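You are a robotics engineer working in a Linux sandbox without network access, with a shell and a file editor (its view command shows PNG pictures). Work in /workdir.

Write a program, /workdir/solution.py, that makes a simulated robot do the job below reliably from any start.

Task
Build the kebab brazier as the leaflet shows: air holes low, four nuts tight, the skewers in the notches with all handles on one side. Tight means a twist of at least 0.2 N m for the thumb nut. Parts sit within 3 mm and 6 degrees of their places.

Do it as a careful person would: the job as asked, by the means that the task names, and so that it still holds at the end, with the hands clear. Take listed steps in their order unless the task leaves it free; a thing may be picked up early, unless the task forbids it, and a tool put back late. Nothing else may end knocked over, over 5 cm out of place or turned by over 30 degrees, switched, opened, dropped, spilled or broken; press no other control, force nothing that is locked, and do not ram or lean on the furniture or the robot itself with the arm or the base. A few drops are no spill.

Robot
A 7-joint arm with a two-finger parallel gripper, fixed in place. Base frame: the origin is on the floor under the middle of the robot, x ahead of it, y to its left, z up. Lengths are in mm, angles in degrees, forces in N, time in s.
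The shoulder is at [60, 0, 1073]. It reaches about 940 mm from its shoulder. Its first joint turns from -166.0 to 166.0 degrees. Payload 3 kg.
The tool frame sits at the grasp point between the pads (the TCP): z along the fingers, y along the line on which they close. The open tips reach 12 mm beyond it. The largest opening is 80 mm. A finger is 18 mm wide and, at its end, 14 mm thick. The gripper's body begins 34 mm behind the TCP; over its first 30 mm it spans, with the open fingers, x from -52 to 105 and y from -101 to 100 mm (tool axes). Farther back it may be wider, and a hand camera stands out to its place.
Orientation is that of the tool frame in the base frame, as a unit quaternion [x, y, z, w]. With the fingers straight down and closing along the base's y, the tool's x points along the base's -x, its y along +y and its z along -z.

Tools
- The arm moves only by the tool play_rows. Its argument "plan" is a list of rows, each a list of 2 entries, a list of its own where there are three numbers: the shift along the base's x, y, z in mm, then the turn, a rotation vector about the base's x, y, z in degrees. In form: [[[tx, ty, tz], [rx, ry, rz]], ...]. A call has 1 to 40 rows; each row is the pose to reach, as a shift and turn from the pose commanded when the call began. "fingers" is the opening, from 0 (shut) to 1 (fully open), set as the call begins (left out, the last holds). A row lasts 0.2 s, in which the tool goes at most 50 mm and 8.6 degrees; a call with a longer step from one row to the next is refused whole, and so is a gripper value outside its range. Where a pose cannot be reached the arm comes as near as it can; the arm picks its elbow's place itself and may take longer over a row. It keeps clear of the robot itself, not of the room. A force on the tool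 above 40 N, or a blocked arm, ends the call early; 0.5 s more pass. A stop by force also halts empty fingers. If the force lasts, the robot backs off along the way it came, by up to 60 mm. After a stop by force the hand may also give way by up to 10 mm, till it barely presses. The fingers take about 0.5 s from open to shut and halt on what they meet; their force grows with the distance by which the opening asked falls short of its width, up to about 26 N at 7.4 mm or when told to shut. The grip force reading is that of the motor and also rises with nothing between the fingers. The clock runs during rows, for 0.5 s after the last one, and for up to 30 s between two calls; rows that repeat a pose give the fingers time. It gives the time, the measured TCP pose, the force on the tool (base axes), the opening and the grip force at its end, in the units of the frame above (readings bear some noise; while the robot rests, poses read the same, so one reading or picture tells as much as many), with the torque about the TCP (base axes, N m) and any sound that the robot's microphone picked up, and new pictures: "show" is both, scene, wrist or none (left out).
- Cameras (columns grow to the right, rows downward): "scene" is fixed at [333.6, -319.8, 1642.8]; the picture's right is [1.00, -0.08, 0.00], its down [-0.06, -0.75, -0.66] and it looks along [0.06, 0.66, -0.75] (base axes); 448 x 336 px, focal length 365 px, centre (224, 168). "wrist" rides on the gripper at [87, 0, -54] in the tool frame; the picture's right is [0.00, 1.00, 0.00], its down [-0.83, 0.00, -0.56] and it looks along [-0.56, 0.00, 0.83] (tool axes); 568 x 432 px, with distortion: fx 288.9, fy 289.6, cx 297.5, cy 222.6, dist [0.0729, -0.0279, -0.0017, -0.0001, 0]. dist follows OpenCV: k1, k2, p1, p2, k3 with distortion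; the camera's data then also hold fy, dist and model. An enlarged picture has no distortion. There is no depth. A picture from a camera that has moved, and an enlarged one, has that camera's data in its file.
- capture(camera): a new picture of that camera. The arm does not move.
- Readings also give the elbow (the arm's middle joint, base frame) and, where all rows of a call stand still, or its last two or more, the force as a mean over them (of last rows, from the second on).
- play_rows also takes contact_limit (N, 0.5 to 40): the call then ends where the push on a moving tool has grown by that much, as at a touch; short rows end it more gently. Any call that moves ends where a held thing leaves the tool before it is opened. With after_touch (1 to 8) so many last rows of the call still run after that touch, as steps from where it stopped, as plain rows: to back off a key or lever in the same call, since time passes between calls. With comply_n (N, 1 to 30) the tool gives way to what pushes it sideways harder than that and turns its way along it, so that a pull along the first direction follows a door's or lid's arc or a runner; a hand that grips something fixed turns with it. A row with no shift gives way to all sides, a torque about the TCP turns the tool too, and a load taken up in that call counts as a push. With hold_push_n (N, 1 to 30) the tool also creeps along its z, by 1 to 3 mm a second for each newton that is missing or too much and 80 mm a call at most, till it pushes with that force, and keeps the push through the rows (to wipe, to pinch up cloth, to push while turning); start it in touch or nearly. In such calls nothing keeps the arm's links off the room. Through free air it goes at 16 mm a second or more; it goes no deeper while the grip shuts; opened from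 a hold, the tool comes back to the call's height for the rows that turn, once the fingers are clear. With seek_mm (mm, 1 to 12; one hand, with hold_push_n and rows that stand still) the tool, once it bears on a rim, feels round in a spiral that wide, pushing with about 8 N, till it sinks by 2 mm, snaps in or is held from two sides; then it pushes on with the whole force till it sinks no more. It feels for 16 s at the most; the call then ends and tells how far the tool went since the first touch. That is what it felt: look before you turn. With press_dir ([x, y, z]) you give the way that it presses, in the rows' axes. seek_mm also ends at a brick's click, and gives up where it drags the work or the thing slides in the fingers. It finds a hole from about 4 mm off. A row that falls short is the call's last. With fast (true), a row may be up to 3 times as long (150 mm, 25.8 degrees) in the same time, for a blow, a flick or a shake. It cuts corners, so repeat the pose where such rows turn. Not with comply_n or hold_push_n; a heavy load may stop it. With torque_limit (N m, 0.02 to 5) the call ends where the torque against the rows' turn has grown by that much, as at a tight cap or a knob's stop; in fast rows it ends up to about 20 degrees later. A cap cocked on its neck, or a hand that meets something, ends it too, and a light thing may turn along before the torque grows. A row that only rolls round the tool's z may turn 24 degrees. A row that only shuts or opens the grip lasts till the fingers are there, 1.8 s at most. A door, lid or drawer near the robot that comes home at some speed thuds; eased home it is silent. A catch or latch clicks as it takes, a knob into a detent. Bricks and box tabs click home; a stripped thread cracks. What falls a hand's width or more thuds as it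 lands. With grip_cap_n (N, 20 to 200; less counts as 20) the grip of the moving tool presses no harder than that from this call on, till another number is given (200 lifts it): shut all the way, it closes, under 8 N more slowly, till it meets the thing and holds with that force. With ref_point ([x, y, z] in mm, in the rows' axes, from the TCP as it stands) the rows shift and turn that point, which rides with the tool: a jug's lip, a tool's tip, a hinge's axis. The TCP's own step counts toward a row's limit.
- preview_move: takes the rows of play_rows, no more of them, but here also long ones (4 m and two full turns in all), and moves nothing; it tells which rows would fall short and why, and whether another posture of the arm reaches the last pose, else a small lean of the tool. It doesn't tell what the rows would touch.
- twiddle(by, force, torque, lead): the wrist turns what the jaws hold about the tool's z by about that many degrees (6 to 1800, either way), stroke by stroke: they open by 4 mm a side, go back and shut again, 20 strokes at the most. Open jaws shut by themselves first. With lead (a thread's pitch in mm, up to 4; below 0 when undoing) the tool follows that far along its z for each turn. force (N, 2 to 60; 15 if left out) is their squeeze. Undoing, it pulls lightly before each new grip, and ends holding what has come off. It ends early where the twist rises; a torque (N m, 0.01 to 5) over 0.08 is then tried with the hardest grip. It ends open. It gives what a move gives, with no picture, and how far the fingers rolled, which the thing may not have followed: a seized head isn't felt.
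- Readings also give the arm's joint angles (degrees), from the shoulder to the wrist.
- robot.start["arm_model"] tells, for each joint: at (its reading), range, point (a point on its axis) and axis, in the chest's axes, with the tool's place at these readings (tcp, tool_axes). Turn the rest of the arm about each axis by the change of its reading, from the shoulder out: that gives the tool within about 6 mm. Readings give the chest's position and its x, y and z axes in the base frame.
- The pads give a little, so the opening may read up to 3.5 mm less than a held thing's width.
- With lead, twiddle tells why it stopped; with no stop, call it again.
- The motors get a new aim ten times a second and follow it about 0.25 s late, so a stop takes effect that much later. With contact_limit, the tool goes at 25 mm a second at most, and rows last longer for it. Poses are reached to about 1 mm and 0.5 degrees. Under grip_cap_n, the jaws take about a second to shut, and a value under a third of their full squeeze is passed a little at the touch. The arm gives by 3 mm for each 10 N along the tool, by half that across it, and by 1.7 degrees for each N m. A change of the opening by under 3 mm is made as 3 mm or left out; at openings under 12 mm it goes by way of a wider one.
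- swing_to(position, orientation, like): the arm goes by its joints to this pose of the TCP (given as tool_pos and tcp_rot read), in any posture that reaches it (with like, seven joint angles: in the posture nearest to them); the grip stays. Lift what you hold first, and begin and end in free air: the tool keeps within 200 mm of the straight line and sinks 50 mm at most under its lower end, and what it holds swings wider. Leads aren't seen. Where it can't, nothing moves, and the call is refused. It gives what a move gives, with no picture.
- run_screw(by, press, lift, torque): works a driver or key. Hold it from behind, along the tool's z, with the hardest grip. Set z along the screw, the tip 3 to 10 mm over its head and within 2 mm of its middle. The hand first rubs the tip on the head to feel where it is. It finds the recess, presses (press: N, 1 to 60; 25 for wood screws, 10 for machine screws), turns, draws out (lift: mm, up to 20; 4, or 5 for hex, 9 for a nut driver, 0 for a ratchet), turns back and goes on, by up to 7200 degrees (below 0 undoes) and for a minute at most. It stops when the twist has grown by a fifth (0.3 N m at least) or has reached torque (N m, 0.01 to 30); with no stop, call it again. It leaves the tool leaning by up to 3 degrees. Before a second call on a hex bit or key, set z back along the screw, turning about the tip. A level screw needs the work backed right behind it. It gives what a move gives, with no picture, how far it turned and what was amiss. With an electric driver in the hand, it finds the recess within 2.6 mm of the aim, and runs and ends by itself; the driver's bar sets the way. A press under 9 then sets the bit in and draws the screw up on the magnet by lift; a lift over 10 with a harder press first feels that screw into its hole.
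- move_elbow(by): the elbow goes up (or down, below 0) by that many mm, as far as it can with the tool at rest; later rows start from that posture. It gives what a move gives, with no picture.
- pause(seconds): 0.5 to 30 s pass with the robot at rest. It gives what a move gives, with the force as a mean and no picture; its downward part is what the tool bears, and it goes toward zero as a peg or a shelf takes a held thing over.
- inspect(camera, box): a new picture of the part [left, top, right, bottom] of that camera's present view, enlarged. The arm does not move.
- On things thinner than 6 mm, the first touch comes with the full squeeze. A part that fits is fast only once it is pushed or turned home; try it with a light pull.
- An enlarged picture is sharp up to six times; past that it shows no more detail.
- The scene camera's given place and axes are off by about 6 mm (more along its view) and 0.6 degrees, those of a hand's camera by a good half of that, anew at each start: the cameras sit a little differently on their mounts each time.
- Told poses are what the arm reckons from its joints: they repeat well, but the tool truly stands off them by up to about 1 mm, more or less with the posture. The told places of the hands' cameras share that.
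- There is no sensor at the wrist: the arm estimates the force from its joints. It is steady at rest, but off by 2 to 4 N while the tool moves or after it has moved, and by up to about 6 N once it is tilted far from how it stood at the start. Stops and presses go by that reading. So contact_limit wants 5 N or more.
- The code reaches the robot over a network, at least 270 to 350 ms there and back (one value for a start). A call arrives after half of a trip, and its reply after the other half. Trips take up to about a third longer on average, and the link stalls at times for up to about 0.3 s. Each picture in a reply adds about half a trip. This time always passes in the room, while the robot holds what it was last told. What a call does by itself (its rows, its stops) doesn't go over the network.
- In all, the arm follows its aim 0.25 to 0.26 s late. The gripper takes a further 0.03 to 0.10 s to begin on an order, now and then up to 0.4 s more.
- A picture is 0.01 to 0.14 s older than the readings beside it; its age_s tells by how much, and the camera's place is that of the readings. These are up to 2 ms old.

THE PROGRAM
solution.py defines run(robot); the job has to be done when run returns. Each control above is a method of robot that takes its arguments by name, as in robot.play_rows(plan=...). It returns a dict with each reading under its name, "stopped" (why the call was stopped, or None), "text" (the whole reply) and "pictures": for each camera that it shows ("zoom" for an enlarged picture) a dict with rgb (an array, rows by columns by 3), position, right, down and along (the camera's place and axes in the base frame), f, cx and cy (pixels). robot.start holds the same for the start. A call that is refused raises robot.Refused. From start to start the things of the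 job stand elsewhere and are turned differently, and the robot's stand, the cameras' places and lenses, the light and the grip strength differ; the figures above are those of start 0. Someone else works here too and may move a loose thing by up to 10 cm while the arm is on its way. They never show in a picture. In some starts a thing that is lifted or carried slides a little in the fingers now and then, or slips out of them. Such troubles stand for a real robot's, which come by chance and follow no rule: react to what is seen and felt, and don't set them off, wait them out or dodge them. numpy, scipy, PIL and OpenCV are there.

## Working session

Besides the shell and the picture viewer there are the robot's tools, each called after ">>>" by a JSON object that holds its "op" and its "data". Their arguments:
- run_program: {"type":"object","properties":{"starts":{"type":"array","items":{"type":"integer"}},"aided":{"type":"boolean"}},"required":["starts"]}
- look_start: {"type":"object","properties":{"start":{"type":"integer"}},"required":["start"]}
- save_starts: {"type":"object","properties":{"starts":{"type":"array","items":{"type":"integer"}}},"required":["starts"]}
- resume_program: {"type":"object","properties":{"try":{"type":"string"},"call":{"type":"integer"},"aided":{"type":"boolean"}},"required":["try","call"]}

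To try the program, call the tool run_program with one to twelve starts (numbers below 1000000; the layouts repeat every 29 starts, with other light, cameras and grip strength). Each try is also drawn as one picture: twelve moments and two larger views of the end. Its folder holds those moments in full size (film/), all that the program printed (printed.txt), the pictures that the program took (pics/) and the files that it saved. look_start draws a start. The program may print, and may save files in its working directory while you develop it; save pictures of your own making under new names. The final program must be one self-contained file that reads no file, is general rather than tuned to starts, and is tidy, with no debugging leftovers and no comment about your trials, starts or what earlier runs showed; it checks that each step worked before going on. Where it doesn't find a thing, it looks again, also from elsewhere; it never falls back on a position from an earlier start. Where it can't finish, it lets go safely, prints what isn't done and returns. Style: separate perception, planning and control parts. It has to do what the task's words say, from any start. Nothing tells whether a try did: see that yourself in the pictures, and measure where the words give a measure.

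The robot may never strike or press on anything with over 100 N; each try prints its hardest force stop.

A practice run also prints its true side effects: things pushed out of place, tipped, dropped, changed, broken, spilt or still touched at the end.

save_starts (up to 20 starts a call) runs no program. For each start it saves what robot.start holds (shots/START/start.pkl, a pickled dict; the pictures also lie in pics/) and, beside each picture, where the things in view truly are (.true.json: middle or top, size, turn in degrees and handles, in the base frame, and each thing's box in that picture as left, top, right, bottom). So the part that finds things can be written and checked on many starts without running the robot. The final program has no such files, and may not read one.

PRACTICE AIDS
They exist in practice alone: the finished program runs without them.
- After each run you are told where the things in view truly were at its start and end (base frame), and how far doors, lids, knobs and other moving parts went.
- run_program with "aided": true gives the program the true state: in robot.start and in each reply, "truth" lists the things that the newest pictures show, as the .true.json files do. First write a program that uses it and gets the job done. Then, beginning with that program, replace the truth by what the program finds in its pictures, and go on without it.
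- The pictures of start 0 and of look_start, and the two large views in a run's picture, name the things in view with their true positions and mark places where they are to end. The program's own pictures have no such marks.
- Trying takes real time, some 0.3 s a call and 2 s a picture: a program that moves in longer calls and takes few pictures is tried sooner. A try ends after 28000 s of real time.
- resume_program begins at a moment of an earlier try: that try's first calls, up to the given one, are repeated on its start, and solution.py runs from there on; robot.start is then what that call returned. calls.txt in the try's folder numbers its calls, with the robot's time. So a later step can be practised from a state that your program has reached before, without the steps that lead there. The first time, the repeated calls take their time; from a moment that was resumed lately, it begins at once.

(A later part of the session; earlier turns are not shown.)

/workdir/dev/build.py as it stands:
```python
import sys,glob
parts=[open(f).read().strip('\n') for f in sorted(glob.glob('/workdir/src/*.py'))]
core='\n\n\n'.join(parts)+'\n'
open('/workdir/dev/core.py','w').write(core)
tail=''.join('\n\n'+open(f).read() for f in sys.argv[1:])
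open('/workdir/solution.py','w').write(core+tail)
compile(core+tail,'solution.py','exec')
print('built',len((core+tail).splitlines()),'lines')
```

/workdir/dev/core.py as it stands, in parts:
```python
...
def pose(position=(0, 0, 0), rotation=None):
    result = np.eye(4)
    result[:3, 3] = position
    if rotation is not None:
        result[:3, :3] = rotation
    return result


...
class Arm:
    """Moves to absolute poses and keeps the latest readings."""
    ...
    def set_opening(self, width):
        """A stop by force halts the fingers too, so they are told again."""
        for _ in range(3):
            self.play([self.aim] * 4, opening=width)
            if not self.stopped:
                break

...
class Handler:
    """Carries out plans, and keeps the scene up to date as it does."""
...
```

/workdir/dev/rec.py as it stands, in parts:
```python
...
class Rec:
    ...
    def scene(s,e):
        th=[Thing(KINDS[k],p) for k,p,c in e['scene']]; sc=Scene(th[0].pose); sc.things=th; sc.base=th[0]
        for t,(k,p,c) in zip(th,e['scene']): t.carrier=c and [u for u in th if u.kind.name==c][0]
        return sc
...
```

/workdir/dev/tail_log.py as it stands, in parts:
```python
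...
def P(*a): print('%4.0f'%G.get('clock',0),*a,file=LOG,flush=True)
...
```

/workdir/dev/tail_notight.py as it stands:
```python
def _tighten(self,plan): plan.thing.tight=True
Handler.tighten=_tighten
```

```bash
cd /workdir; cat > dev/tail_stress.py <<'EOF'
import zlib
class Stress:
    left=None; rng=None; count={}
_lift,_play,_swing=Handler.lift,Arm.play,Arm.swing
GROUPS=[{'long plate':0.6,'short plate':0.6},{'post':0.25,'grate':0.6,'rail':0.7,'nut':0.6,'skewer':0.4}]
def lift(h,thing):
    S=Stress
    if S.rng is None:
        S.rng=np.random.default_rng(zlib.crc32(h.scene.base.pose.tobytes())); S.h=h; S.group=GROUPS[GROUP if GROUP is not None else int(S.rng.integers(2))]
    S.left=None
    if not thing.fallen and S.rng.random()<S.group.get(thing.kind.name,0) and S.count.get(thing.kind,0)<3:
        S.count[thing.kind]=S.count.get(thing.kind,0)+1; S.left=S.at=S.rng.uniform(*DROP_TIMES)
    _lift(h,thing)
def let_fall(a,poses):
    P('DROP',Stress.h.held.kind.name,'%.1f'%Stress.at); Stress.left=None
    _play(a,poses,a.opening+14); a.set_opening(0); a.stopped='dropped'
def play(a,poses,opening=None,**o):
    S=Stress
    if o or opening is not None: S.left=None
    if S.left is not None and S.h.held is not None:
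        k=int(max(S.left,0)/0.2); S.left-=0.2*len(poses)+0.85
        if k<len(poses):
            if k: _play(a,poses[:k])
            if not a.stopped or not k: let_fall(a,(poses[k:]+poses[-1:]*3)[:3])
            return
    _play(a,poses,opening,**o)
Handler.lift,Arm.play=lift,play
GROUP=None; DROP_TIMES=(1.5,7.0)
EOF
python3 dev/build.py dev/tail_log.py dev/tail_notight.py dev/tail_stress.py
cat > dev/sdig.sh <<'EOF'
#!/bin/bash
for d in /workdir/runs/$1_start${2:-*}; do echo "== ${d##*/} $(head -1 $d/printed.txt 2>/dev/null)"; grep "DROP\|SETBACK\|FOUND\|LOST\|PUTDOWN\|LETGO\|swung\|Error\|STOP.*limit\|PLAN.* \(turn\|tow\|drag\)" $d/out.txt | grep -v "slipped out" | cut -c1-125 | awk '{k=$0; sub(/^ *[0-9]+ /,"",k); gsub(/[-0-9.#]+/,"",k); gsub(/ +/," ",k); c[k]++; if ($0 ~ /DROP/) delete c; if (c[k]<=1 || $0 ~ /PLAN/) print}' ; done | sed 's/tilt [0-9]* \([a-zA-Z]*\) ERR.*tilt/\1/; s/array//g; s/  */ /g; s/\. / /g; s/\.\]/]/g; s/ cost.*//; s/ STOP play_rows stopped in row/STOP/' | awk '/DROP/{printf "\n%s |",$0; next} /^==/{printf "\n%s",$0; next} {$1=""; printf "%s;",$0}'; echo
EOF
chmod +x dev/sdig.sh
```

```text
built 2801 lines
```

>>> {"op": "run_program", "data": {"starts": [120,121,122,123,124,125,126,127,128,129], "aided": true}}

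```text
start 120: the program ran to its end; ended at 1200 s after 576 calls; force stops 0; side effects: none; picture: runs/044_start120/film.png
truly, at the start (base frame, mm): corner post middle [493.0, 163.0, 771.0], turned -16.0 degrees; corner post middle [317.0, 389.0, 771.0], turned 57.0 degrees; corner post middle [406.0, 327.0, 771.0], turned 2.0 degrees; corner post middle [545.0, 532.0, 771.0], turned -85.0 degrees; long plate middle [352.0, 668.0, 775.0], turned -60.0 degrees; short plate middle [284.0, 702.0, 775.0], turned -60.0 degrees; notched rail middle [110.0, 457.0, 749.0], turned 134.0 degrees; long plate middle [389.0, 688.0, 775.0], turned -60.0 degrees; short plate middle [348.0, 591.0, 775.0], turned -60.0 degrees; notched rail middle [158.0, 497.0, 749.0], turned -53.0 degrees; coal grate middle [205.0, 578.0, 766.0], turned 136.0 degrees; short skewer middle [682.0, 280.0, 764.0], turned -30.0 degrees; short skewer middle [720.0, 258.0, 764.0], turned -30.0 degrees; short skewer middle [812.0, 58.0, 746.0], turned -47.0 degrees; short skewer middle [733.0, 145.0, 760.0], turned -47.0 degrees; short skewer middle [834.0, 191.0, 764.0], turned -30.0 degrees
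truly, at the end (base frame, mm): corner post middle [401.0, 423.0, 789.0], turned -136.0 degrees; corner post middle [565.0, 261.0, 789.0], turned -45.0 degrees; corner post middle [643.0, 339.0, 789.0], turned -45.0 degrees; corner post middle [480.0, 500.0, 789.0], turned -46.0 degrees; long plate middle [483.0, 341.0, 788.0], turned -44.0 degrees; short plate middle [440.0, 463.0, 788.0], turned -135.0 degrees; notched rail middle [560.0, 420.0, 829.0], turned 135.0 degrees; long plate middle [561.0, 419.0, 788.0], turned -45.0 degrees; short plate middle [604.0, 300.0, 788.0], turned -135.0 degrees; notched rail middle [385.0, 328.0, 749.0], turned -58.0 degrees; coal grate middle [522.0, 380.0, 784.0], turned 135.0 degrees; short skewer middle [585.0, 125.0, 746.0], turned 22.0 degrees; short skewer middle [720.0, 258.0, 764.0], turned -30.0 degrees; short skewer middle [733.0, 145.0, 760.0], turned -47.0 degrees; thumb nut middle [346.0, 453.0, 753.0], turned 58.0 degrees; thumb nut middle [613.0, 498.0, 753.0], turned -19.0 degrees
Not done: no rail can be taken.
1 rail(s) not in place
4 nut(s) not in place
5 skewer(s) not in place

start 121: the program ran to its end; ended at 1071 s after 582 calls; force stops 0; side effects: none; picture: runs/044_start121/film.png
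truly, at the start (base frame, mm): corner post middle [319.0, 316.0, 771.0], turned 151.0 degrees; corner post middle [497.0, 580.0, 771.0], turned 99.0 degrees; corner post middle [586.0, 288.0, 771.0], turned 129.0 degrees; corner post middle [592.0, 483.0, 771.0], turned -68.0 degrees; long plate middle [309.0, 712.0, 775.0], turned -59.0 degrees; short plate middle [240.0, 745.0, 775.0], turned -59.0 degrees; notched rail middle [90.0, 496.0, 749.0], turned -44.0 degrees; long plate middle [345.0, 733.0, 775.0], turned -59.0 degrees; short plate middle [306.0, 635.0, 775.0], turned -59.0 degrees; notched rail middle [177.0, 480.0, 749.0], turned -45.0 degrees; coal grate middle [191.0, 629.0, 766.0], turned -46.0 degrees; short skewer middle [664.0, 264.0, 764.0], turned -34.0 degrees; short skewer middle [513.0, 71.0, 746.0], turned -149.0 degrees; short skewer middle [738.0, 259.0, 764.0], turned 130.0 degrees; short skewer middle [773.0, 190.0, 764.0], turned -34.0 degrees; short skewer middle [855.0, 133.0, 746.0], turned 116.0 degrees
truly, at the end (base frame, mm): corner post middle [530.0, 296.0, 789.0], turned -136.0 degrees; corner post middle [444.0, 536.0, 789.0], turned 137.0 degrees; corner post middle [607.0, 374.0, 789.0], turned 134.0 degrees; corner post middle [367.0, 459.0, 789.0], turned 136.0 degrees; long plate middle [450.0, 378.0, 788.0], turned -45.0 degrees; short plate middle [406.0, 498.0, 788.0], turned -135.0 degrees; notched rail middle [447.0, 378.0, 829.0], turned -45.0 degrees; long plate middle [526.0, 456.0, 788.0], turned -45.0 degrees; short plate middle [569.0, 336.0, 788.0], turned -135.0 degrees; notched rail middle [525.0, 456.0, 829.0], turned -45.0 degrees; coal grate middle [486.0, 417.0, 784.0], turned -45.0 degrees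; short skewer middle [664.0, 264.0, 764.0], turned -34.0 degrees; short skewer middle [513.0, 71.0, 746.0], turned -149.0 degrees; short skewer middle [738.0, 259.0, 764.0], turned 130.0 degrees; short skewer middle [773.0, 190.0, 764.0], turned -34.0 degrees; short skewer middle [855.0, 133.0, 746.0], turned 116.0 degrees
Not done: no nut can be taken.
1 nut(s) not in place
5 skewer(s) not in place

start 122: the program ran to its end; ended at 2070 s after 1086 calls; force stops 0; side effects: none; picture: runs/044_start122/film.png
truly, at the start (base frame, mm): corner post middle [582.0, 588.0, 771.0], turned 54.0 degrees; corner post middle [222.0, 389.0, 771.0], turned -36.0 degrees; corner post middle [642.0, 504.0, 771.0], turned -119.0 degrees; corner post middle [672.0, 453.0, 771.0], turned 128.0 degrees; long plate middle [414.0, 648.0, 775.0], turned -45.0 degrees; short plate middle [339.0, 664.0, 775.0], turned -45.0 degrees; notched rail middle [216.0, 449.0, 749.0], turned -45.0 degrees; long plate middle [444.0, 677.0, 775.0], turned -45.0 degrees; short plate middle [429.0, 573.0, 775.0], turned -45.0 degrees; notched rail middle [296.0, 432.0, 749.0], turned -47.0 degrees; coal grate middle [314.0, 550.0, 766.0], turned 130.0 degrees; short skewer middle [723.0, 198.0, 764.0], turned -42.0 degrees; short skewer middle [697.0, 241.0, 746.0], turned -40.0 degrees; short skewer middle [789.0, 140.0, 764.0], turned -42.0 degrees; short skewer middle [821.0, 110.0, 764.0], turned -42.0 degrees; short skewer middle [872.0, 12.0, 746.0], turned 144.0 degrees
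truly, at the end (base frame, mm): corner post middle [550.0, 501.0, 789.0], turned 44.0 degrees; corner post middle [472.0, 423.0, 789.0], turned 135.0 degrees; corner post middle [713.0, 339.0, 789.0], turned -135.0 degrees; corner post middle [635.0, 261.0, 789.0], turned -135.0 degrees; long plate middle [553.0, 341.0, 788.0], turned -45.0 degrees; short plate middle [511.0, 463.0, 788.0], turned -135.0 degrees; notched rail middle [554.0, 342.0, 829.0], turned -45.0 degrees; long plate middle [632.0, 420.0, 788.0], turned -45.0 degrees; short plate middle [675.0, 301.0, 788.0], turned -135.0 degrees; notched rail middle [631.0, 419.0, 829.0], turned 135.0 degrees; coal grate middle [593.0, 381.0, 784.0], turned 135.0 degrees; short skewer middle [551.0, 391.0, 829.0], turned 45.0 degrees; short skewer middle [523.0, 418.0, 832.0], turned 137.0 degrees; short skewer middle [576.0, 364.0, 829.0], turned -45.0 degrees; short skewer middle [603.0, 337.0, 829.0], turned -45.0 degrees; short skewer middle [628.0, 310.0, 829.0], turned -45.0 degrees

start 123: the program ran to its end; ended at 1581 s after 823 calls; force stops 0; side effects: none; picture: runs/044_start123/film.png
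truly, at the start (base frame, mm): corner post middle [122.0, 743.0, 771.0], turned -62.0 degrees; corner post middle [444.0, 221.0, 771.0], turned 30.0 degrees; corner post middle [409.0, 351.0, 771.0], turned -118.0 degrees; corner post middle [490.0, 254.0, 771.0], turned 102.0 degrees; long plate middle [371.0, 701.0, 775.0], turned -55.0 degrees; short plate middle [300.0, 729.0, 775.0], turned -55.0 degrees; notched rail middle [102.0, 535.0, 749.0], turned 138.0 degrees; long plate middle [405.0, 725.0, 775.0], turned -55.0 degrees; short plate middle [374.0, 625.0, 775.0], turned -55.0 degrees; notched rail middle [164.0, 565.0, 749.0], turned -49.0 degrees; coal grate middle [253.0, 611.0, 766.0], turned -42.0 degrees; short skewer middle [719.0, 312.0, 764.0], turned -52.0 degrees; short skewer middle [865.0, 128.0, 746.0], turned -41.0 degrees; short skewer middle [774.0, 243.0, 764.0], turned -52.0 degrees; short skewer middle [803.0, 308.0, 766.0], turned 127.0 degrees; short skewer middle [844.0, 221.0, 764.0], turned 122.0 degrees
truly, at the end (base frame, mm): corner post middle [565.0, 332.0, 789.0], turned -45.0 degrees; corner post middle [642.0, 410.0, 789.0], turned -45.0 degrees; corner post middle [480.0, 572.0, 789.0], turned -45.0 degrees; corner post middle [402.0, 494.0, 789.0], turned 45.0 degrees; long plate middle [483.0, 414.0, 788.0], turned -45.0 degrees; short plate middle [441.0, 534.0, 788.0], turned -135.0 degrees; notched rail middle [483.0, 412.0, 829.0], turned 135.0 degrees; long plate middle [561.0, 491.0, 788.0], turned -45.0 degrees; short plate middle [605.0, 371.0, 788.0], turned -135.0 degrees; notched rail middle [561.0, 491.0, 829.0], turned -45.0 degrees; coal grate middle [522.0, 452.0, 784.0], turned -45.0 degrees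; short skewer middle [477.0, 461.0, 829.0], turned -45.0 degrees; short skewer middle [505.0, 436.0, 829.0], turned -45.0 degrees; short skewer middle [451.0, 488.0, 829.0], turned -45.0 degrees; short skewer middle [532.0, 408.0, 829.0], turned -45.0 degrees; short skewer middle [559.0, 381.0, 829.0], turned 135.0 degrees

start 124: the program ran to its end; ended at 1221 s after 539 calls; force stops 0; side effects: none; picture: runs/044_start124/film.png
truly, at the start (base frame, mm): corner post middle [588.0, 608.0, 771.0], turned -98.0 degrees; corner post middle [412.0, 480.0, 771.0], turned 122.0 degrees; corner post middle [513.0, 343.0, 771.0], turned 117.0 degrees; corner post middle [679.0, 511.0, 771.0], turned 112.0 degrees; long plate middle [420.0, 691.0, 775.0], turned -43.0 degrees; short plate middle [345.0, 704.0, 775.0], turned -43.0 degrees; notched rail middle [180.0, 566.0, 749.0], turned -43.0 degrees; long plate middle [449.0, 721.0, 775.0], turned -43.0 degrees; short plate middle [438.0, 616.0, 775.0], turned -43.0 degrees; notched rail middle [258.0, 549.0, 749.0], turned -45.0 degrees; coal grate middle [315.0, 596.0, 766.0], turned -45.0 degrees; short skewer middle [746.0, 247.0, 764.0], turned -44.0 degrees; short skewer middle [778.0, 216.0, 764.0], turned -44.0 degrees; short skewer middle [612.0, 238.0, 746.0], turned -44.0 degrees; short skewer middle [827.0, 176.0, 764.0], turned -46.0 degrees; short skewer middle [872.0, 124.0, 764.0], turned -44.0 degrees
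truly, at the end (base frame, mm): corner post middle [550.0, 572.0, 789.0], turned -45.0 degrees; corner post middle [472.0, 494.0, 789.0], turned -41.0 degrees; corner post middle [635.0, 331.0, 789.0], turned 45.0 degrees; corner post middle [713.0, 409.0, 789.0], turned -45.0 degrees; long plate middle [418.0, 703.0, 767.0], turned -39.0 degrees; short plate middle [352.0, 705.0, 775.0], turned -39.0 degrees; notched rail middle [180.0, 566.0, 749.0], turned -43.0 degrees; long plate middle [454.0, 730.0, 775.0], turned -39.0 degrees; short plate middle [475.0, 611.0, 775.0], turned -39.0 degrees; notched rail middle [258.0, 549.0, 749.0], turned -45.0 degrees; coal grate middle [315.0, 596.0, 766.0], turned -45.0 degrees; short skewer middle [746.0, 247.0, 764.0], turned -44.0 degrees; short skewer middle [778.0, 216.0, 764.0], turned -44.0 degrees; short skewer middle [612.0, 238.0, 746.0], turned -44.0 degrees; short skewer middle [827.0, 176.0, 764.0], turned -46.0 degrees; short skewer middle [872.0, 124.0, 764.0], turned -44.0 degrees
Not done: no long plate can be taken.
2 long plate(s) not in place
2 short plate(s) not in place
1 grate(s) not in place
2 rail(s) not in place
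4 nut(s) not in place
5 skewer(s) not in place

start 125: the program ran to its end; ended at 526 s after 238 calls; force stops 0; side effects: none; picture: runs/044_start125/film.png
truly, at the start (base frame, mm): corner post middle [453.0, 311.0, 771.0], turned 141.0 degrees; corner post middle [604.0, 196.0, 771.0], turned -16.0 degrees; corner post middle [194.0, 417.0, 771.0], turned 29.0 degrees; corner post middle [454.0, 237.0, 771.0], turned 54.0 degrees; long plate middle [419.0, 681.0, 775.0], turned -37.0 degrees; short plate middle [342.0, 686.0, 775.0], turned -37.0 degrees; notched rail middle [220.0, 454.0, 749.0], turned -46.0 degrees; long plate middle [444.0, 715.0, 775.0], turned -37.0 degrees; short plate middle [445.0, 609.0, 775.0], turned -37.0 degrees; notched rail middle [243.0, 527.0, 749.0], turned -38.0 degrees; coal grate middle [321.0, 583.0, 766.0], turned -47.0 degrees; short skewer middle [739.0, 236.0, 764.0], turned -44.0 degrees; short skewer middle [770.0, 206.0, 764.0], turned -44.0 degrees; short skewer middle [802.0, 175.0, 764.0], turned -44.0 degrees; short skewer middle [834.0, 144.0, 764.0], turned -44.0 degrees; short skewer middle [909.0, 83.0, 746.0], turned 139.0 degrees
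truly, at the end (base frame, mm): corner post middle [550.0, 501.0, 789.0], turned -135.0 degrees; corner post middle [713.0, 339.0, 789.0], turned 45.0 degrees; corner post middle [473.0, 423.0, 789.0], turned -135.0 degrees; corner post middle [635.0, 260.0, 789.0], turned 45.0 degrees; long plate middle [555.0, 342.0, 788.0], turned -45.0 degrees; short plate middle [342.0, 685.0, 775.0], turned -37.0 degrees; notched rail middle [220.0, 454.0, 749.0], turned -46.0 degrees; long plate middle [429.0, 687.0, 761.0], turned -37.0 degrees; short plate middle [444.0, 608.0, 775.0], turned -37.0 degrees; notched rail middle [243.0, 527.0, 749.0], turned -38.0 degrees; coal grate middle [321.0, 583.0, 766.0], turned -47.0 degrees; short skewer middle [739.0, 236.0, 764.0], turned -44.0 degrees; short skewer middle [770.0, 206.0, 764.0], turned -44.0 degrees; short skewer middle [802.0, 175.0, 764.0], turned -44.0 degrees; short skewer middle [834.0, 144.0, 764.0], turned -44.0 degrees; short skewer middle [909.0, 83.0, 746.0], turned 139.0 degrees
Not done: no long plate can be taken.
1 long plate(s) not in place
2 short plate(s) not in place
1 grate(s) not in place
2 rail(s) not in place
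4 nut(s) not in place
5 skewer(s) not in place

start 126: the program ran to its end; ended at 1173 s after 616 calls; force stops 0; side effects: none; picture: runs/044_start126/film.png
truly, at the start (base frame, mm): corner post middle [457.0, 560.0, 771.0], turned 115.0 degrees; corner post middle [656.0, 512.0, 771.0], turned -118.0 degrees; corner post middle [502.0, 288.0, 771.0], turned -165.0 degrees; corner post middle [680.0, 473.0, 771.0], turned 61.0 degrees; long plate middle [386.0, 709.0, 775.0], turned -50.0 degrees; short plate middle [313.0, 731.0, 775.0], turned -50.0 degrees; notched rail middle [273.0, 383.0, 749.0], turned 139.0 degrees; long plate middle [418.0, 736.0, 775.0], turned -50.0 degrees; short plate middle [395.0, 633.0, 775.0], turned -50.0 degrees; notched rail middle [227.0, 510.0, 749.0], turned -45.0 degrees; coal grate middle [285.0, 559.0, 766.0], turned -49.0 degrees; short skewer middle [850.0, 217.0, 766.0], turned 144.0 degrees; short skewer middle [740.0, 224.0, 764.0], turned -41.0 degrees; short skewer middle [792.0, 13.0, 746.0], turned 131.0 degrees; short skewer middle [639.0, 260.0, 746.0], turned -49.0 degrees; short skewer middle [840.0, 138.0, 764.0], turned -41.0 degrees
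truly, at the end (base frame, mm): corner post middle [515.0, 536.0, 789.0], turned -43.0 degrees; corner post middle [437.0, 458.0, 789.0], turned 135.0 degrees; corner post middle [601.0, 296.0, 789.0], turned -135.0 degrees; corner post middle [678.0, 374.0, 789.0], turned -45.0 degrees; long plate middle [520.0, 378.0, 788.0], turned 135.0 degrees; short plate middle [476.0, 496.0, 788.0], turned 44.0 degrees; notched rail middle [597.0, 456.0, 829.0], turned 135.0 degrees; long plate middle [597.0, 455.0, 788.0], turned -45.0 degrees; short plate middle [639.0, 336.0, 788.0], turned -134.0 degrees; notched rail middle [520.0, 377.0, 829.0], turned -45.0 degrees; coal grate middle [558.0, 416.0, 784.0], turned -45.0 degrees; short skewer middle [566.0, 370.0, 829.0], turned -45.0 degrees; short skewer middle [488.0, 453.0, 829.0], turned -45.0 degrees; short skewer middle [594.0, 345.0, 829.0], turned -45.0 degrees; short skewer middle [515.0, 427.0, 829.0], turned -45.0 degrees; short skewer middle [541.0, 400.0, 829.0], turned -45.0 degrees

start 127: the program ran to its end; ended at 587 s after 265 calls; force stops 0; side effects: none; picture: runs/044_start127/film.png
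truly, at the start (base frame, mm): corner post middle [409.0, 271.0, 771.0], turned 82.0 degrees; corner post middle [524.0, 171.0, 771.0], turned -107.0 degrees; corner post middle [451.0, 643.0, 771.0], turned 103.0 degrees; corner post middle [678.0, 482.0, 771.0], turned 85.0 degrees; long plate middle [326.0, 748.0, 775.0], turned -24.0 degrees; short plate middle [251.0, 735.0, 775.0], turned -24.0 degrees; notched rail middle [143.0, 533.0, 749.0], turned -47.0 degrees; long plate middle [343.0, 787.0, 775.0], turned -24.0 degrees; short plate middle [368.0, 684.0, 775.0], turned -24.0 degrees; notched rail middle [189.0, 558.0, 749.0], turned -48.0 degrees; coal grate middle [240.0, 615.0, 766.0], turned -45.0 degrees; short skewer middle [698.0, 345.0, 764.0], turned -55.0 degrees; short skewer middle [786.0, 297.0, 764.0], turned 128.0 degrees; short skewer middle [789.0, 85.0, 746.0], turned -58.0 degrees; short skewer middle [774.0, 236.0, 764.0], turned -55.0 degrees; short skewer middle [799.0, 200.0, 764.0], turned -55.0 degrees
truly, at the end (base frame, mm): corner post middle [565.0, 331.0, 789.0], turned -45.0 degrees; corner post middle [402.0, 494.0, 789.0], turned -45.0 degrees; corner post middle [480.0, 572.0, 789.0], turned 45.0 degrees; corner post middle [643.0, 409.0, 789.0], turned 135.0 degrees; long plate middle [323.0, 705.0, 778.0], turned -24.0 degrees; short plate middle [242.0, 715.0, 775.0], turned -24.0 degrees; notched rail middle [143.0, 533.0, 749.0], turned -47.0 degrees; long plate middle [483.0, 412.0, 788.0], turned -45.0 degrees; short plate middle [359.0, 664.0, 775.0], turned -24.0 degrees; notched rail middle [189.0, 558.0, 749.0], turned -48.0 degrees; coal grate middle [240.0, 615.0, 766.0], turned -45.0 degrees;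 short skewer middle [698.0, 345.0, 764.0], turned -55.0 degrees; short skewer middle [786.0, 297.0, 764.0], turned 128.0 degrees; short skewer middle [789.0, 85.0, 746.0], turned -58.0 degrees; short skewer middle [774.0, 236.0, 764.0], turned -55.0 degrees; short skewer middle [799.0, 200.0, 764.0], turned -55.0 degrees
Not done: no long plate can be taken.
1 long plate(s) not in place
2 short plate(s) not in place
1 grate(s) not in place
2 rail(s) not in place
4 nut(s) not in place
5 skewer(s) not in place

start 128: the program ran to its end; ended at 1556 s after 764 calls; force stops 0; side effects: none; picture: runs/044_start128/film.png
truly, at the start (base frame, mm): corner post middle [449.0, 347.0, 771.0], turned -144.0 degrees; corner post middle [598.0, 647.0, 771.0], turned -10.0 degrees; corner post middle [481.0, 388.0, 771.0], turned 21.0 degrees; corner post middle [355.0, 519.0, 771.0], turned 173.0 degrees; long plate middle [396.0, 726.0, 775.0], turned -55.0 degrees; short plate middle [326.0, 755.0, 775.0], turned -55.0 degrees; notched rail middle [182.0, 549.0, 749.0], turned -40.0 degrees; long plate middle [431.0, 750.0, 775.0], turned -55.0 degrees; short plate middle [398.0, 650.0, 775.0], turned -55.0 degrees; notched rail middle [217.0, 592.0, 749.0], turned -45.0 degrees; coal grate middle [265.0, 656.0, 766.0], turned -41.0 degrees; short skewer middle [728.0, 389.0, 764.0], turned -58.0 degrees; short skewer middle [752.0, 352.0, 764.0], turned -58.0 degrees; short skewer middle [775.0, 314.0, 764.0], turned -58.0 degrees; short skewer middle [838.0, 157.0, 746.0], turned 62.0 degrees; short skewer middle [626.0, 141.0, 746.0], turned 41.0 degrees
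truly, at the end (base frame, mm): corner post middle [600.0, 366.0, 789.0], turned 135.0 degrees; corner post middle [515.0, 607.0, 789.0], turned -45.0 degrees; corner post middle [678.0, 443.0, 789.0], turned -45.0 degrees; corner post middle [438.0, 529.0, 789.0], turned -45.0 degrees; long plate middle [520.0, 447.0, 788.0], turned -45.0 degrees; short plate middle [477.0, 567.0, 788.0], turned 45.0 degrees; notched rail middle [519.0, 448.0, 829.0], turned 135.0 degrees; long plate middle [597.0, 525.0, 788.0], turned -45.0 degrees; short plate middle [640.0, 405.0, 788.0], turned -135.0 degrees; notched rail middle [511.0, 543.0, 824.0], turned -50.0 degrees; coal grate middle [559.0, 486.0, 784.0], turned -45.0 degrees; short skewer middle [748.0, 133.0, 746.0], turned 68.0 degrees; short skewer middle [752.0, 352.0, 764.0], turned -58.0 degrees; short skewer middle [775.0, 314.0, 764.0], turned -58.0 degrees; short skewer middle [838.0, 157.0, 746.0], turned 62.0 degrees; short skewer middle [626.0, 141.0, 746.0], turned 41.0 degrees
Not done: no rail can be taken.
1 rail(s) not in place
4 nut(s) not in place
5 skewer(s) not in place

start 129: the program ran to its end; ended at 1463 s after 577 calls; force stops 2, the hardest at 44 N; side effects: none; picture: runs/044_start129/film.png
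truly, at the start (base frame, mm): corner post middle [347.0, 425.0, 771.0], turned -71.0 degrees; corner post middle [522.0, 368.0, 771.0], turned 55.0 degrees; corner post middle [410.0, 486.0, 771.0], turned -42.0 degrees; corner post middle [356.0, 521.0, 771.0], turned 4.0 degrees; long plate middle [409.0, 716.0, 775.0], turned -45.0 degrees; short plate middle [334.0, 732.0, 775.0], turned -45.0 degrees; notched rail middle [139.0, 574.0, 749.0], turned -44.0 degrees; long plate middle [439.0, 745.0, 775.0], turned -45.0 degrees; short plate middle [424.0, 641.0, 775.0], turned -45.0 degrees; notched rail middle [186.0, 630.0, 749.0], turned -48.0 degrees; coal grate middle [280.0, 650.0, 766.0], turned -44.0 degrees; short skewer middle [701.0, 362.0, 764.0], turned -47.0 degrees; short skewer middle [891.0, 146.0, 746.0], turned -50.0 degrees; short skewer middle [761.0, 298.0, 764.0], turned -47.0 degrees; short skewer middle [791.0, 266.0, 764.0], turned -47.0 degrees; short skewer middle [828.0, 156.0, 746.0], turned 134.0 degrees
truly, at the end (base frame, mm): corner post middle [436.0, 529.0, 789.0], turned -134.0 degrees; corner post middle [678.0, 444.0, 789.0], turned 45.0 degrees; corner post middle [600.0, 366.0, 789.0], turned 45.0 degrees; corner post middle [514.0, 607.0, 789.0], turned -45.0 degrees; long plate middle [437.0, 644.0, 808.0], turned -87.0 degrees; short plate middle [335.0, 717.0, 775.0], turned -28.0 degrees; notched rail middle [139.0, 574.0, 749.0], turned -44.0 degrees; long plate middle [434.0, 766.0, 775.0], turned -28.0 degrees; short plate middle [449.0, 657.0, 775.0], turned -28.0 degrees; notched rail middle [186.0, 630.0, 749.0], turned -48.0 degrees; coal grate middle [288.0, 643.0, 766.0], turned -45.0 degrees; short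 skewer middle [701.0, 362.0, 764.0], turned -47.0 degrees; short skewer middle [891.0, 146.0, 746.0], turned -50.0 degrees; short skewer middle [761.0, 298.0, 764.0], turned -47.0 degrees; short skewer middle [791.0, 266.0, 764.0], turned -47.0 degrees; short skewer middle [828.0, 156.0, 746.0], turned 134.0 degrees
Not done: the grate does not go in.
2 long plate(s) not in place
2 short plate(s) not in place
1 grate(s) not in place
2 rail(s) not in place
4 nut(s) not in place
5 skewer(s) not in place
```

```bash
cd /workdir; dev/sdig.sh 044
```

```text
== 044_start120 Not done: no rail can be taken.
 106 DROP skewer 5.6 | FOUND skewer [ 229 -117 17] None 4/16;
 251 DROP post 3.9 | FOUND post [-157 -108 11] None 90/90; PLAN #145 turn post [-183 -125 11] -> [ 372 -144 11] w22 x-8 p-10 r0>p-10 r0 t90;
 459 DROP post 6.4 | FOUND post [ 184 -105 16] None 81/99; FOUND skewer [ 224 -138 6] None 2/10;
 780 DROP grate 2.2 | FOUND grate [-362 -84 26] None 0/0; FOUND rail [ -61 -134 9] None 0/0;
 941 DROP rail 2.1 | FOUND rail [-344 -232 9] None 0/0; SETBACK #503 no rail can be taken [([ -61., -134., 9])];
== 044_start121 Not done: no nut can be taken.
 103 DROP post 6.3 | FOUND post [-101 -37 49] None 0/0;
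 222 DROP post 5.1 | FOUND post [-115 55 49] base 0/0;
 455 DROP grate 2.4 | FOUND grate [-360 -58 26] None 0/0;
 634 DROP rail 5.1 | FOUND rail [-152 -172 9] None 0/0;
 730 DROP nut 2.1 | FOUND nut [ 36 -146 13] tilt 0 None;
 817 DROP nut 2.8 | FOUND nut [ 71 -156 12] tilt 73 None;
 867 DROP nut 6.1 | FOUND nut [-115 -56 105] tilt 0 base; SETBACK #509 no nut can be taken [([ 71., -156., 12])]; FOUND nut [ 71 -156 12] tilt 73 None;
== 044_start122  FOUND post [-9 61 35] None 78/102; PLAN #85 turn post [-6 30 29] -> [ 143 -211 11] w22 x-8 p-22 r1>p-10 r0 t90; FOUND nut [ 247 -195 13] tilt 0 None; PLAN #142 turn post [ 173 -183 11] -> [ 143 -211 11] w22 x-4 p0 r0>p0 r0 t90;
 482 DROP post 1.6 | FOUND post [-268 -257 31] None 0/0;
 739 DROP grate 6.0 | FOUND grate [-53 -23 102] None 12/12;
 843 DROP rail 3.9 | FOUND rail [-199 -99 9] None 0/0;
1035 DROP nut 5.0 | FOUND nut [-108 -91 25] tilt 171 None; PLAN #544 turn nut [-109 -89 38] -> [-194 -177 20] w26 x-9 p46 r0>p-17 r0 t108;
1204 DROP nut 6.8 | FOUND nut [ 205 -111 12] tilt 73 None; FOUND skewer [140 -25 6] None 2/56;
1254 DROP nut 3.3 | FOUND nut [-177 -170 13] tilt 0 None;
1460 DROP skewer 4.3 | FOUND skewer [166 -30 6] None 2/132; SETBACK #777 the hand did not get round the nut [([ 212., -113., 12])]; FOUND nut [ 212 -111 12] tilt 73 None; PLAN #791 turn nut [211 -99 9] -> [-188 -171 2] w26 x-9 p-18 r0>p40 r0 t14; PLAN #822 turn nut [-188 -170 37] -> [-194 -177 20] w26 x0 p-33 r1>p37 r0 t108; PLAN #857 turn nut [-170 -152 13] -> [-187 -171 2] w26 x-9 p48 r0>p-30 r3 t14; SETBACK #934 the skewer is not where it was [([189., -95., 6])];
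1847 DROP skewer 4.2 | FOUND skewer [ 141 -117 6] None 2/72;
== 044_start123 
 102 DROP post 4.0 | FOUND post [ -90 -115 11] None 90/90; PLAN #67 turn post [ -64 -130 11] -> [ 185 -143 11] w22 x-6 p20 r0>p20 r0 t90;
 608 DROP grate 1.8 | FOUND grate [-302 -77 26] None 0/0;
 762 DROP rail 4.8 | FOUND rail [-233 -154 9] None 0/0; FOUND nut [ -78 -174 13] tilt 0 None;
 866 DROP nut 1.6 | FOUND nut [ -78 -174 13] tilt 0 None;
 981 DROP nut 4.7 | FOUND nut [-18 119 13] tilt 0 None;
1068 DROP nut 4.6 | FOUND nut [ 195 -102 24] tilt 172 None; PLAN #567 turn nut [ 195 -100 37] -> [-285 -186 20] w26 x0 p-27 r2>p37 r0 t108; SETBACK #572 the nut is not where it was [([ 195., -100., 24])]; PLAN #586 turn nut [ 195 -100 37] -> [-285 -187 20] w26 x0 p-27 r2>p37 r0 t108;
1268 DROP skewer 2.6 | FOUND skewer [325 31 24] None 0/0; FOUND skewer [ 38 -24 89] base 0/0;
1493 DROP skewer 6.5 | FOUND skewer [ 309 -102 6] None 2/136;
== 044_start124 Not done: no long plate can be taken.
 299 DROP long plate 4.2 | FOUND long plate [-282 -159 31] None 4/14; FOUND short plate [-354 1 35] rack 4/7; SETBACK #175 the fingers did not close on the long plate [([-282., -159., 31])]; SETBACK #193 the long plate is not where it was [([-295., -1., 29])]; FOUND short plate [-309 -225 11] None 73/7; swung; SETBACK #257 the long plate does not go in [([ 0., 0., 50])]; PUTDOWN #257 long plate; LETGO #355 long plate; FOUND skewer [ 165 -138 6] None 2/2; SETBACK #395 no long plate can be taken [([-294., 98., 35]), ([-300., 55., 27])]; FOUND long plate [-294 98 35] rack 6/7;
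== 044_start125 Not done: no long plate can be taken. FOUND long plate [-333 101 22] None 88/90; SETBACK #166 no long plate can be taken [([-333., 101., 22])];
== 044_start126 
 271 DROP long plate 6.3 | FOUND long plate [-56 -32 54] None 178/2;
 346 DROP long plate 4.9 | FOUND long plate [-190 34 46] None 28/27;
 580 DROP short plate 2.6 | FOUND short plate [-394 48 35] rack 0/0; SETBACK #408 the fingers did not close on the nut [([ 30., -224., 13])]; FOUND nut [ 53 -155 13] tilt 0 None;
== 044_start127 Not done: no long plate can be taken. PLAN #121 tow long plate [-348 71 5] -> [-340 53 5] w3 x0 p0 r2>p0 r2 t2; FOUND long plate [-321 38 38] None 52/52; SETBACK #192 no long plate can be taken [([-321., 38., 38])];
== 044_start128 Not done: no rail can be taken.
 458 DROP grate 2.9 | FOUND grate [-326 -87 26] None 0/0;
 559 DROP rail 6.0 | LOST ['rail'] [([182.0, 549.0, 749.0], 0), ([511.0, 543.0, 824.0], 5)]; FOUND rail [-234 -584 34] None 122/0;
 713 DROP rail 5.3 | FOUND rail [-125 -102 9] None 0/0; LOST ['rail'] [([396.0, 502.0, 749.0], 0), ([511.0, 543.0, 824.0], 5)]; SETBACK #450 no rail can be taken [([-75., -82., 136])]; SETBACK #617 the fingers did not close on the rail [([-196., 19., 98])];
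== 044_start129 Not done: the grate does not go in.
 264 DROP long plate 5.3 | FOUND long plate [-117 -14 26] None 89/90; PLAN #150 turn long plate [-117 16 26] -> [-256 57 113] w60 x25 p33 r0>p-60 r0 t90; FOUND long plate [-225 54 110] rack 90/90; PLAN #197 turn long plate [-255 54 110] -> [-257 57 113] w3 x27 p69 r1>p69 r0 t90; 3: the force on the tool passed its limit at 44 N (the readings are from after the stop); SETBACK #242 the hand did not get round the long plate [([-268., 57., 35])]; FOUND short plate [-196 44 35] rack 6/7; SETBACK #272 the grate does not go in []; PUTDOWN #272 grate; FOUND grate [-308 -80 26] None 0/0; SETBACK #419 no long plate can be taken [([-283., 112., 35]), ([-195., 27., 68])];
```

```bash
cd /workdir && ls && wc -l src/*.py && ls runs | tail -30
```

```text
dev
pics
runs
shots
solution.py
src
start0
tmp
    25 src/00_head.py
   191 src/10_geometry.py
    79 src/15_colours.py
   211 src/20_parts.py
   219 src/30_camera.py
    91 src/35_search.py
    74 src/40_calibration.py
   199 src/45_scene.py
   113 src/47_tracking.py
   188 src/48_fallen.py
    83 src/50_kinematics.py
    72 src/55_grips.py
   456 src/60_planner.py
   123 src/70_arm.py
    78 src/75_survey.py
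   317 src/80_handler.py
   123 src/90_builder.py
  2642 total
041_start91
041_start92
041_start93
041_start94
042_start100
042_start102
042_start105
042_start95
042_start96
042_start97
042_start98
042_start99
043_start101
043_start103
043_start104
043_start106
043_start116
043_start117
043_start118
043_start119
044_start120
044_start121
044_start122
044_start123
044_start124
044_start125
044_start126
044_start127
044_start128
044_start129
```

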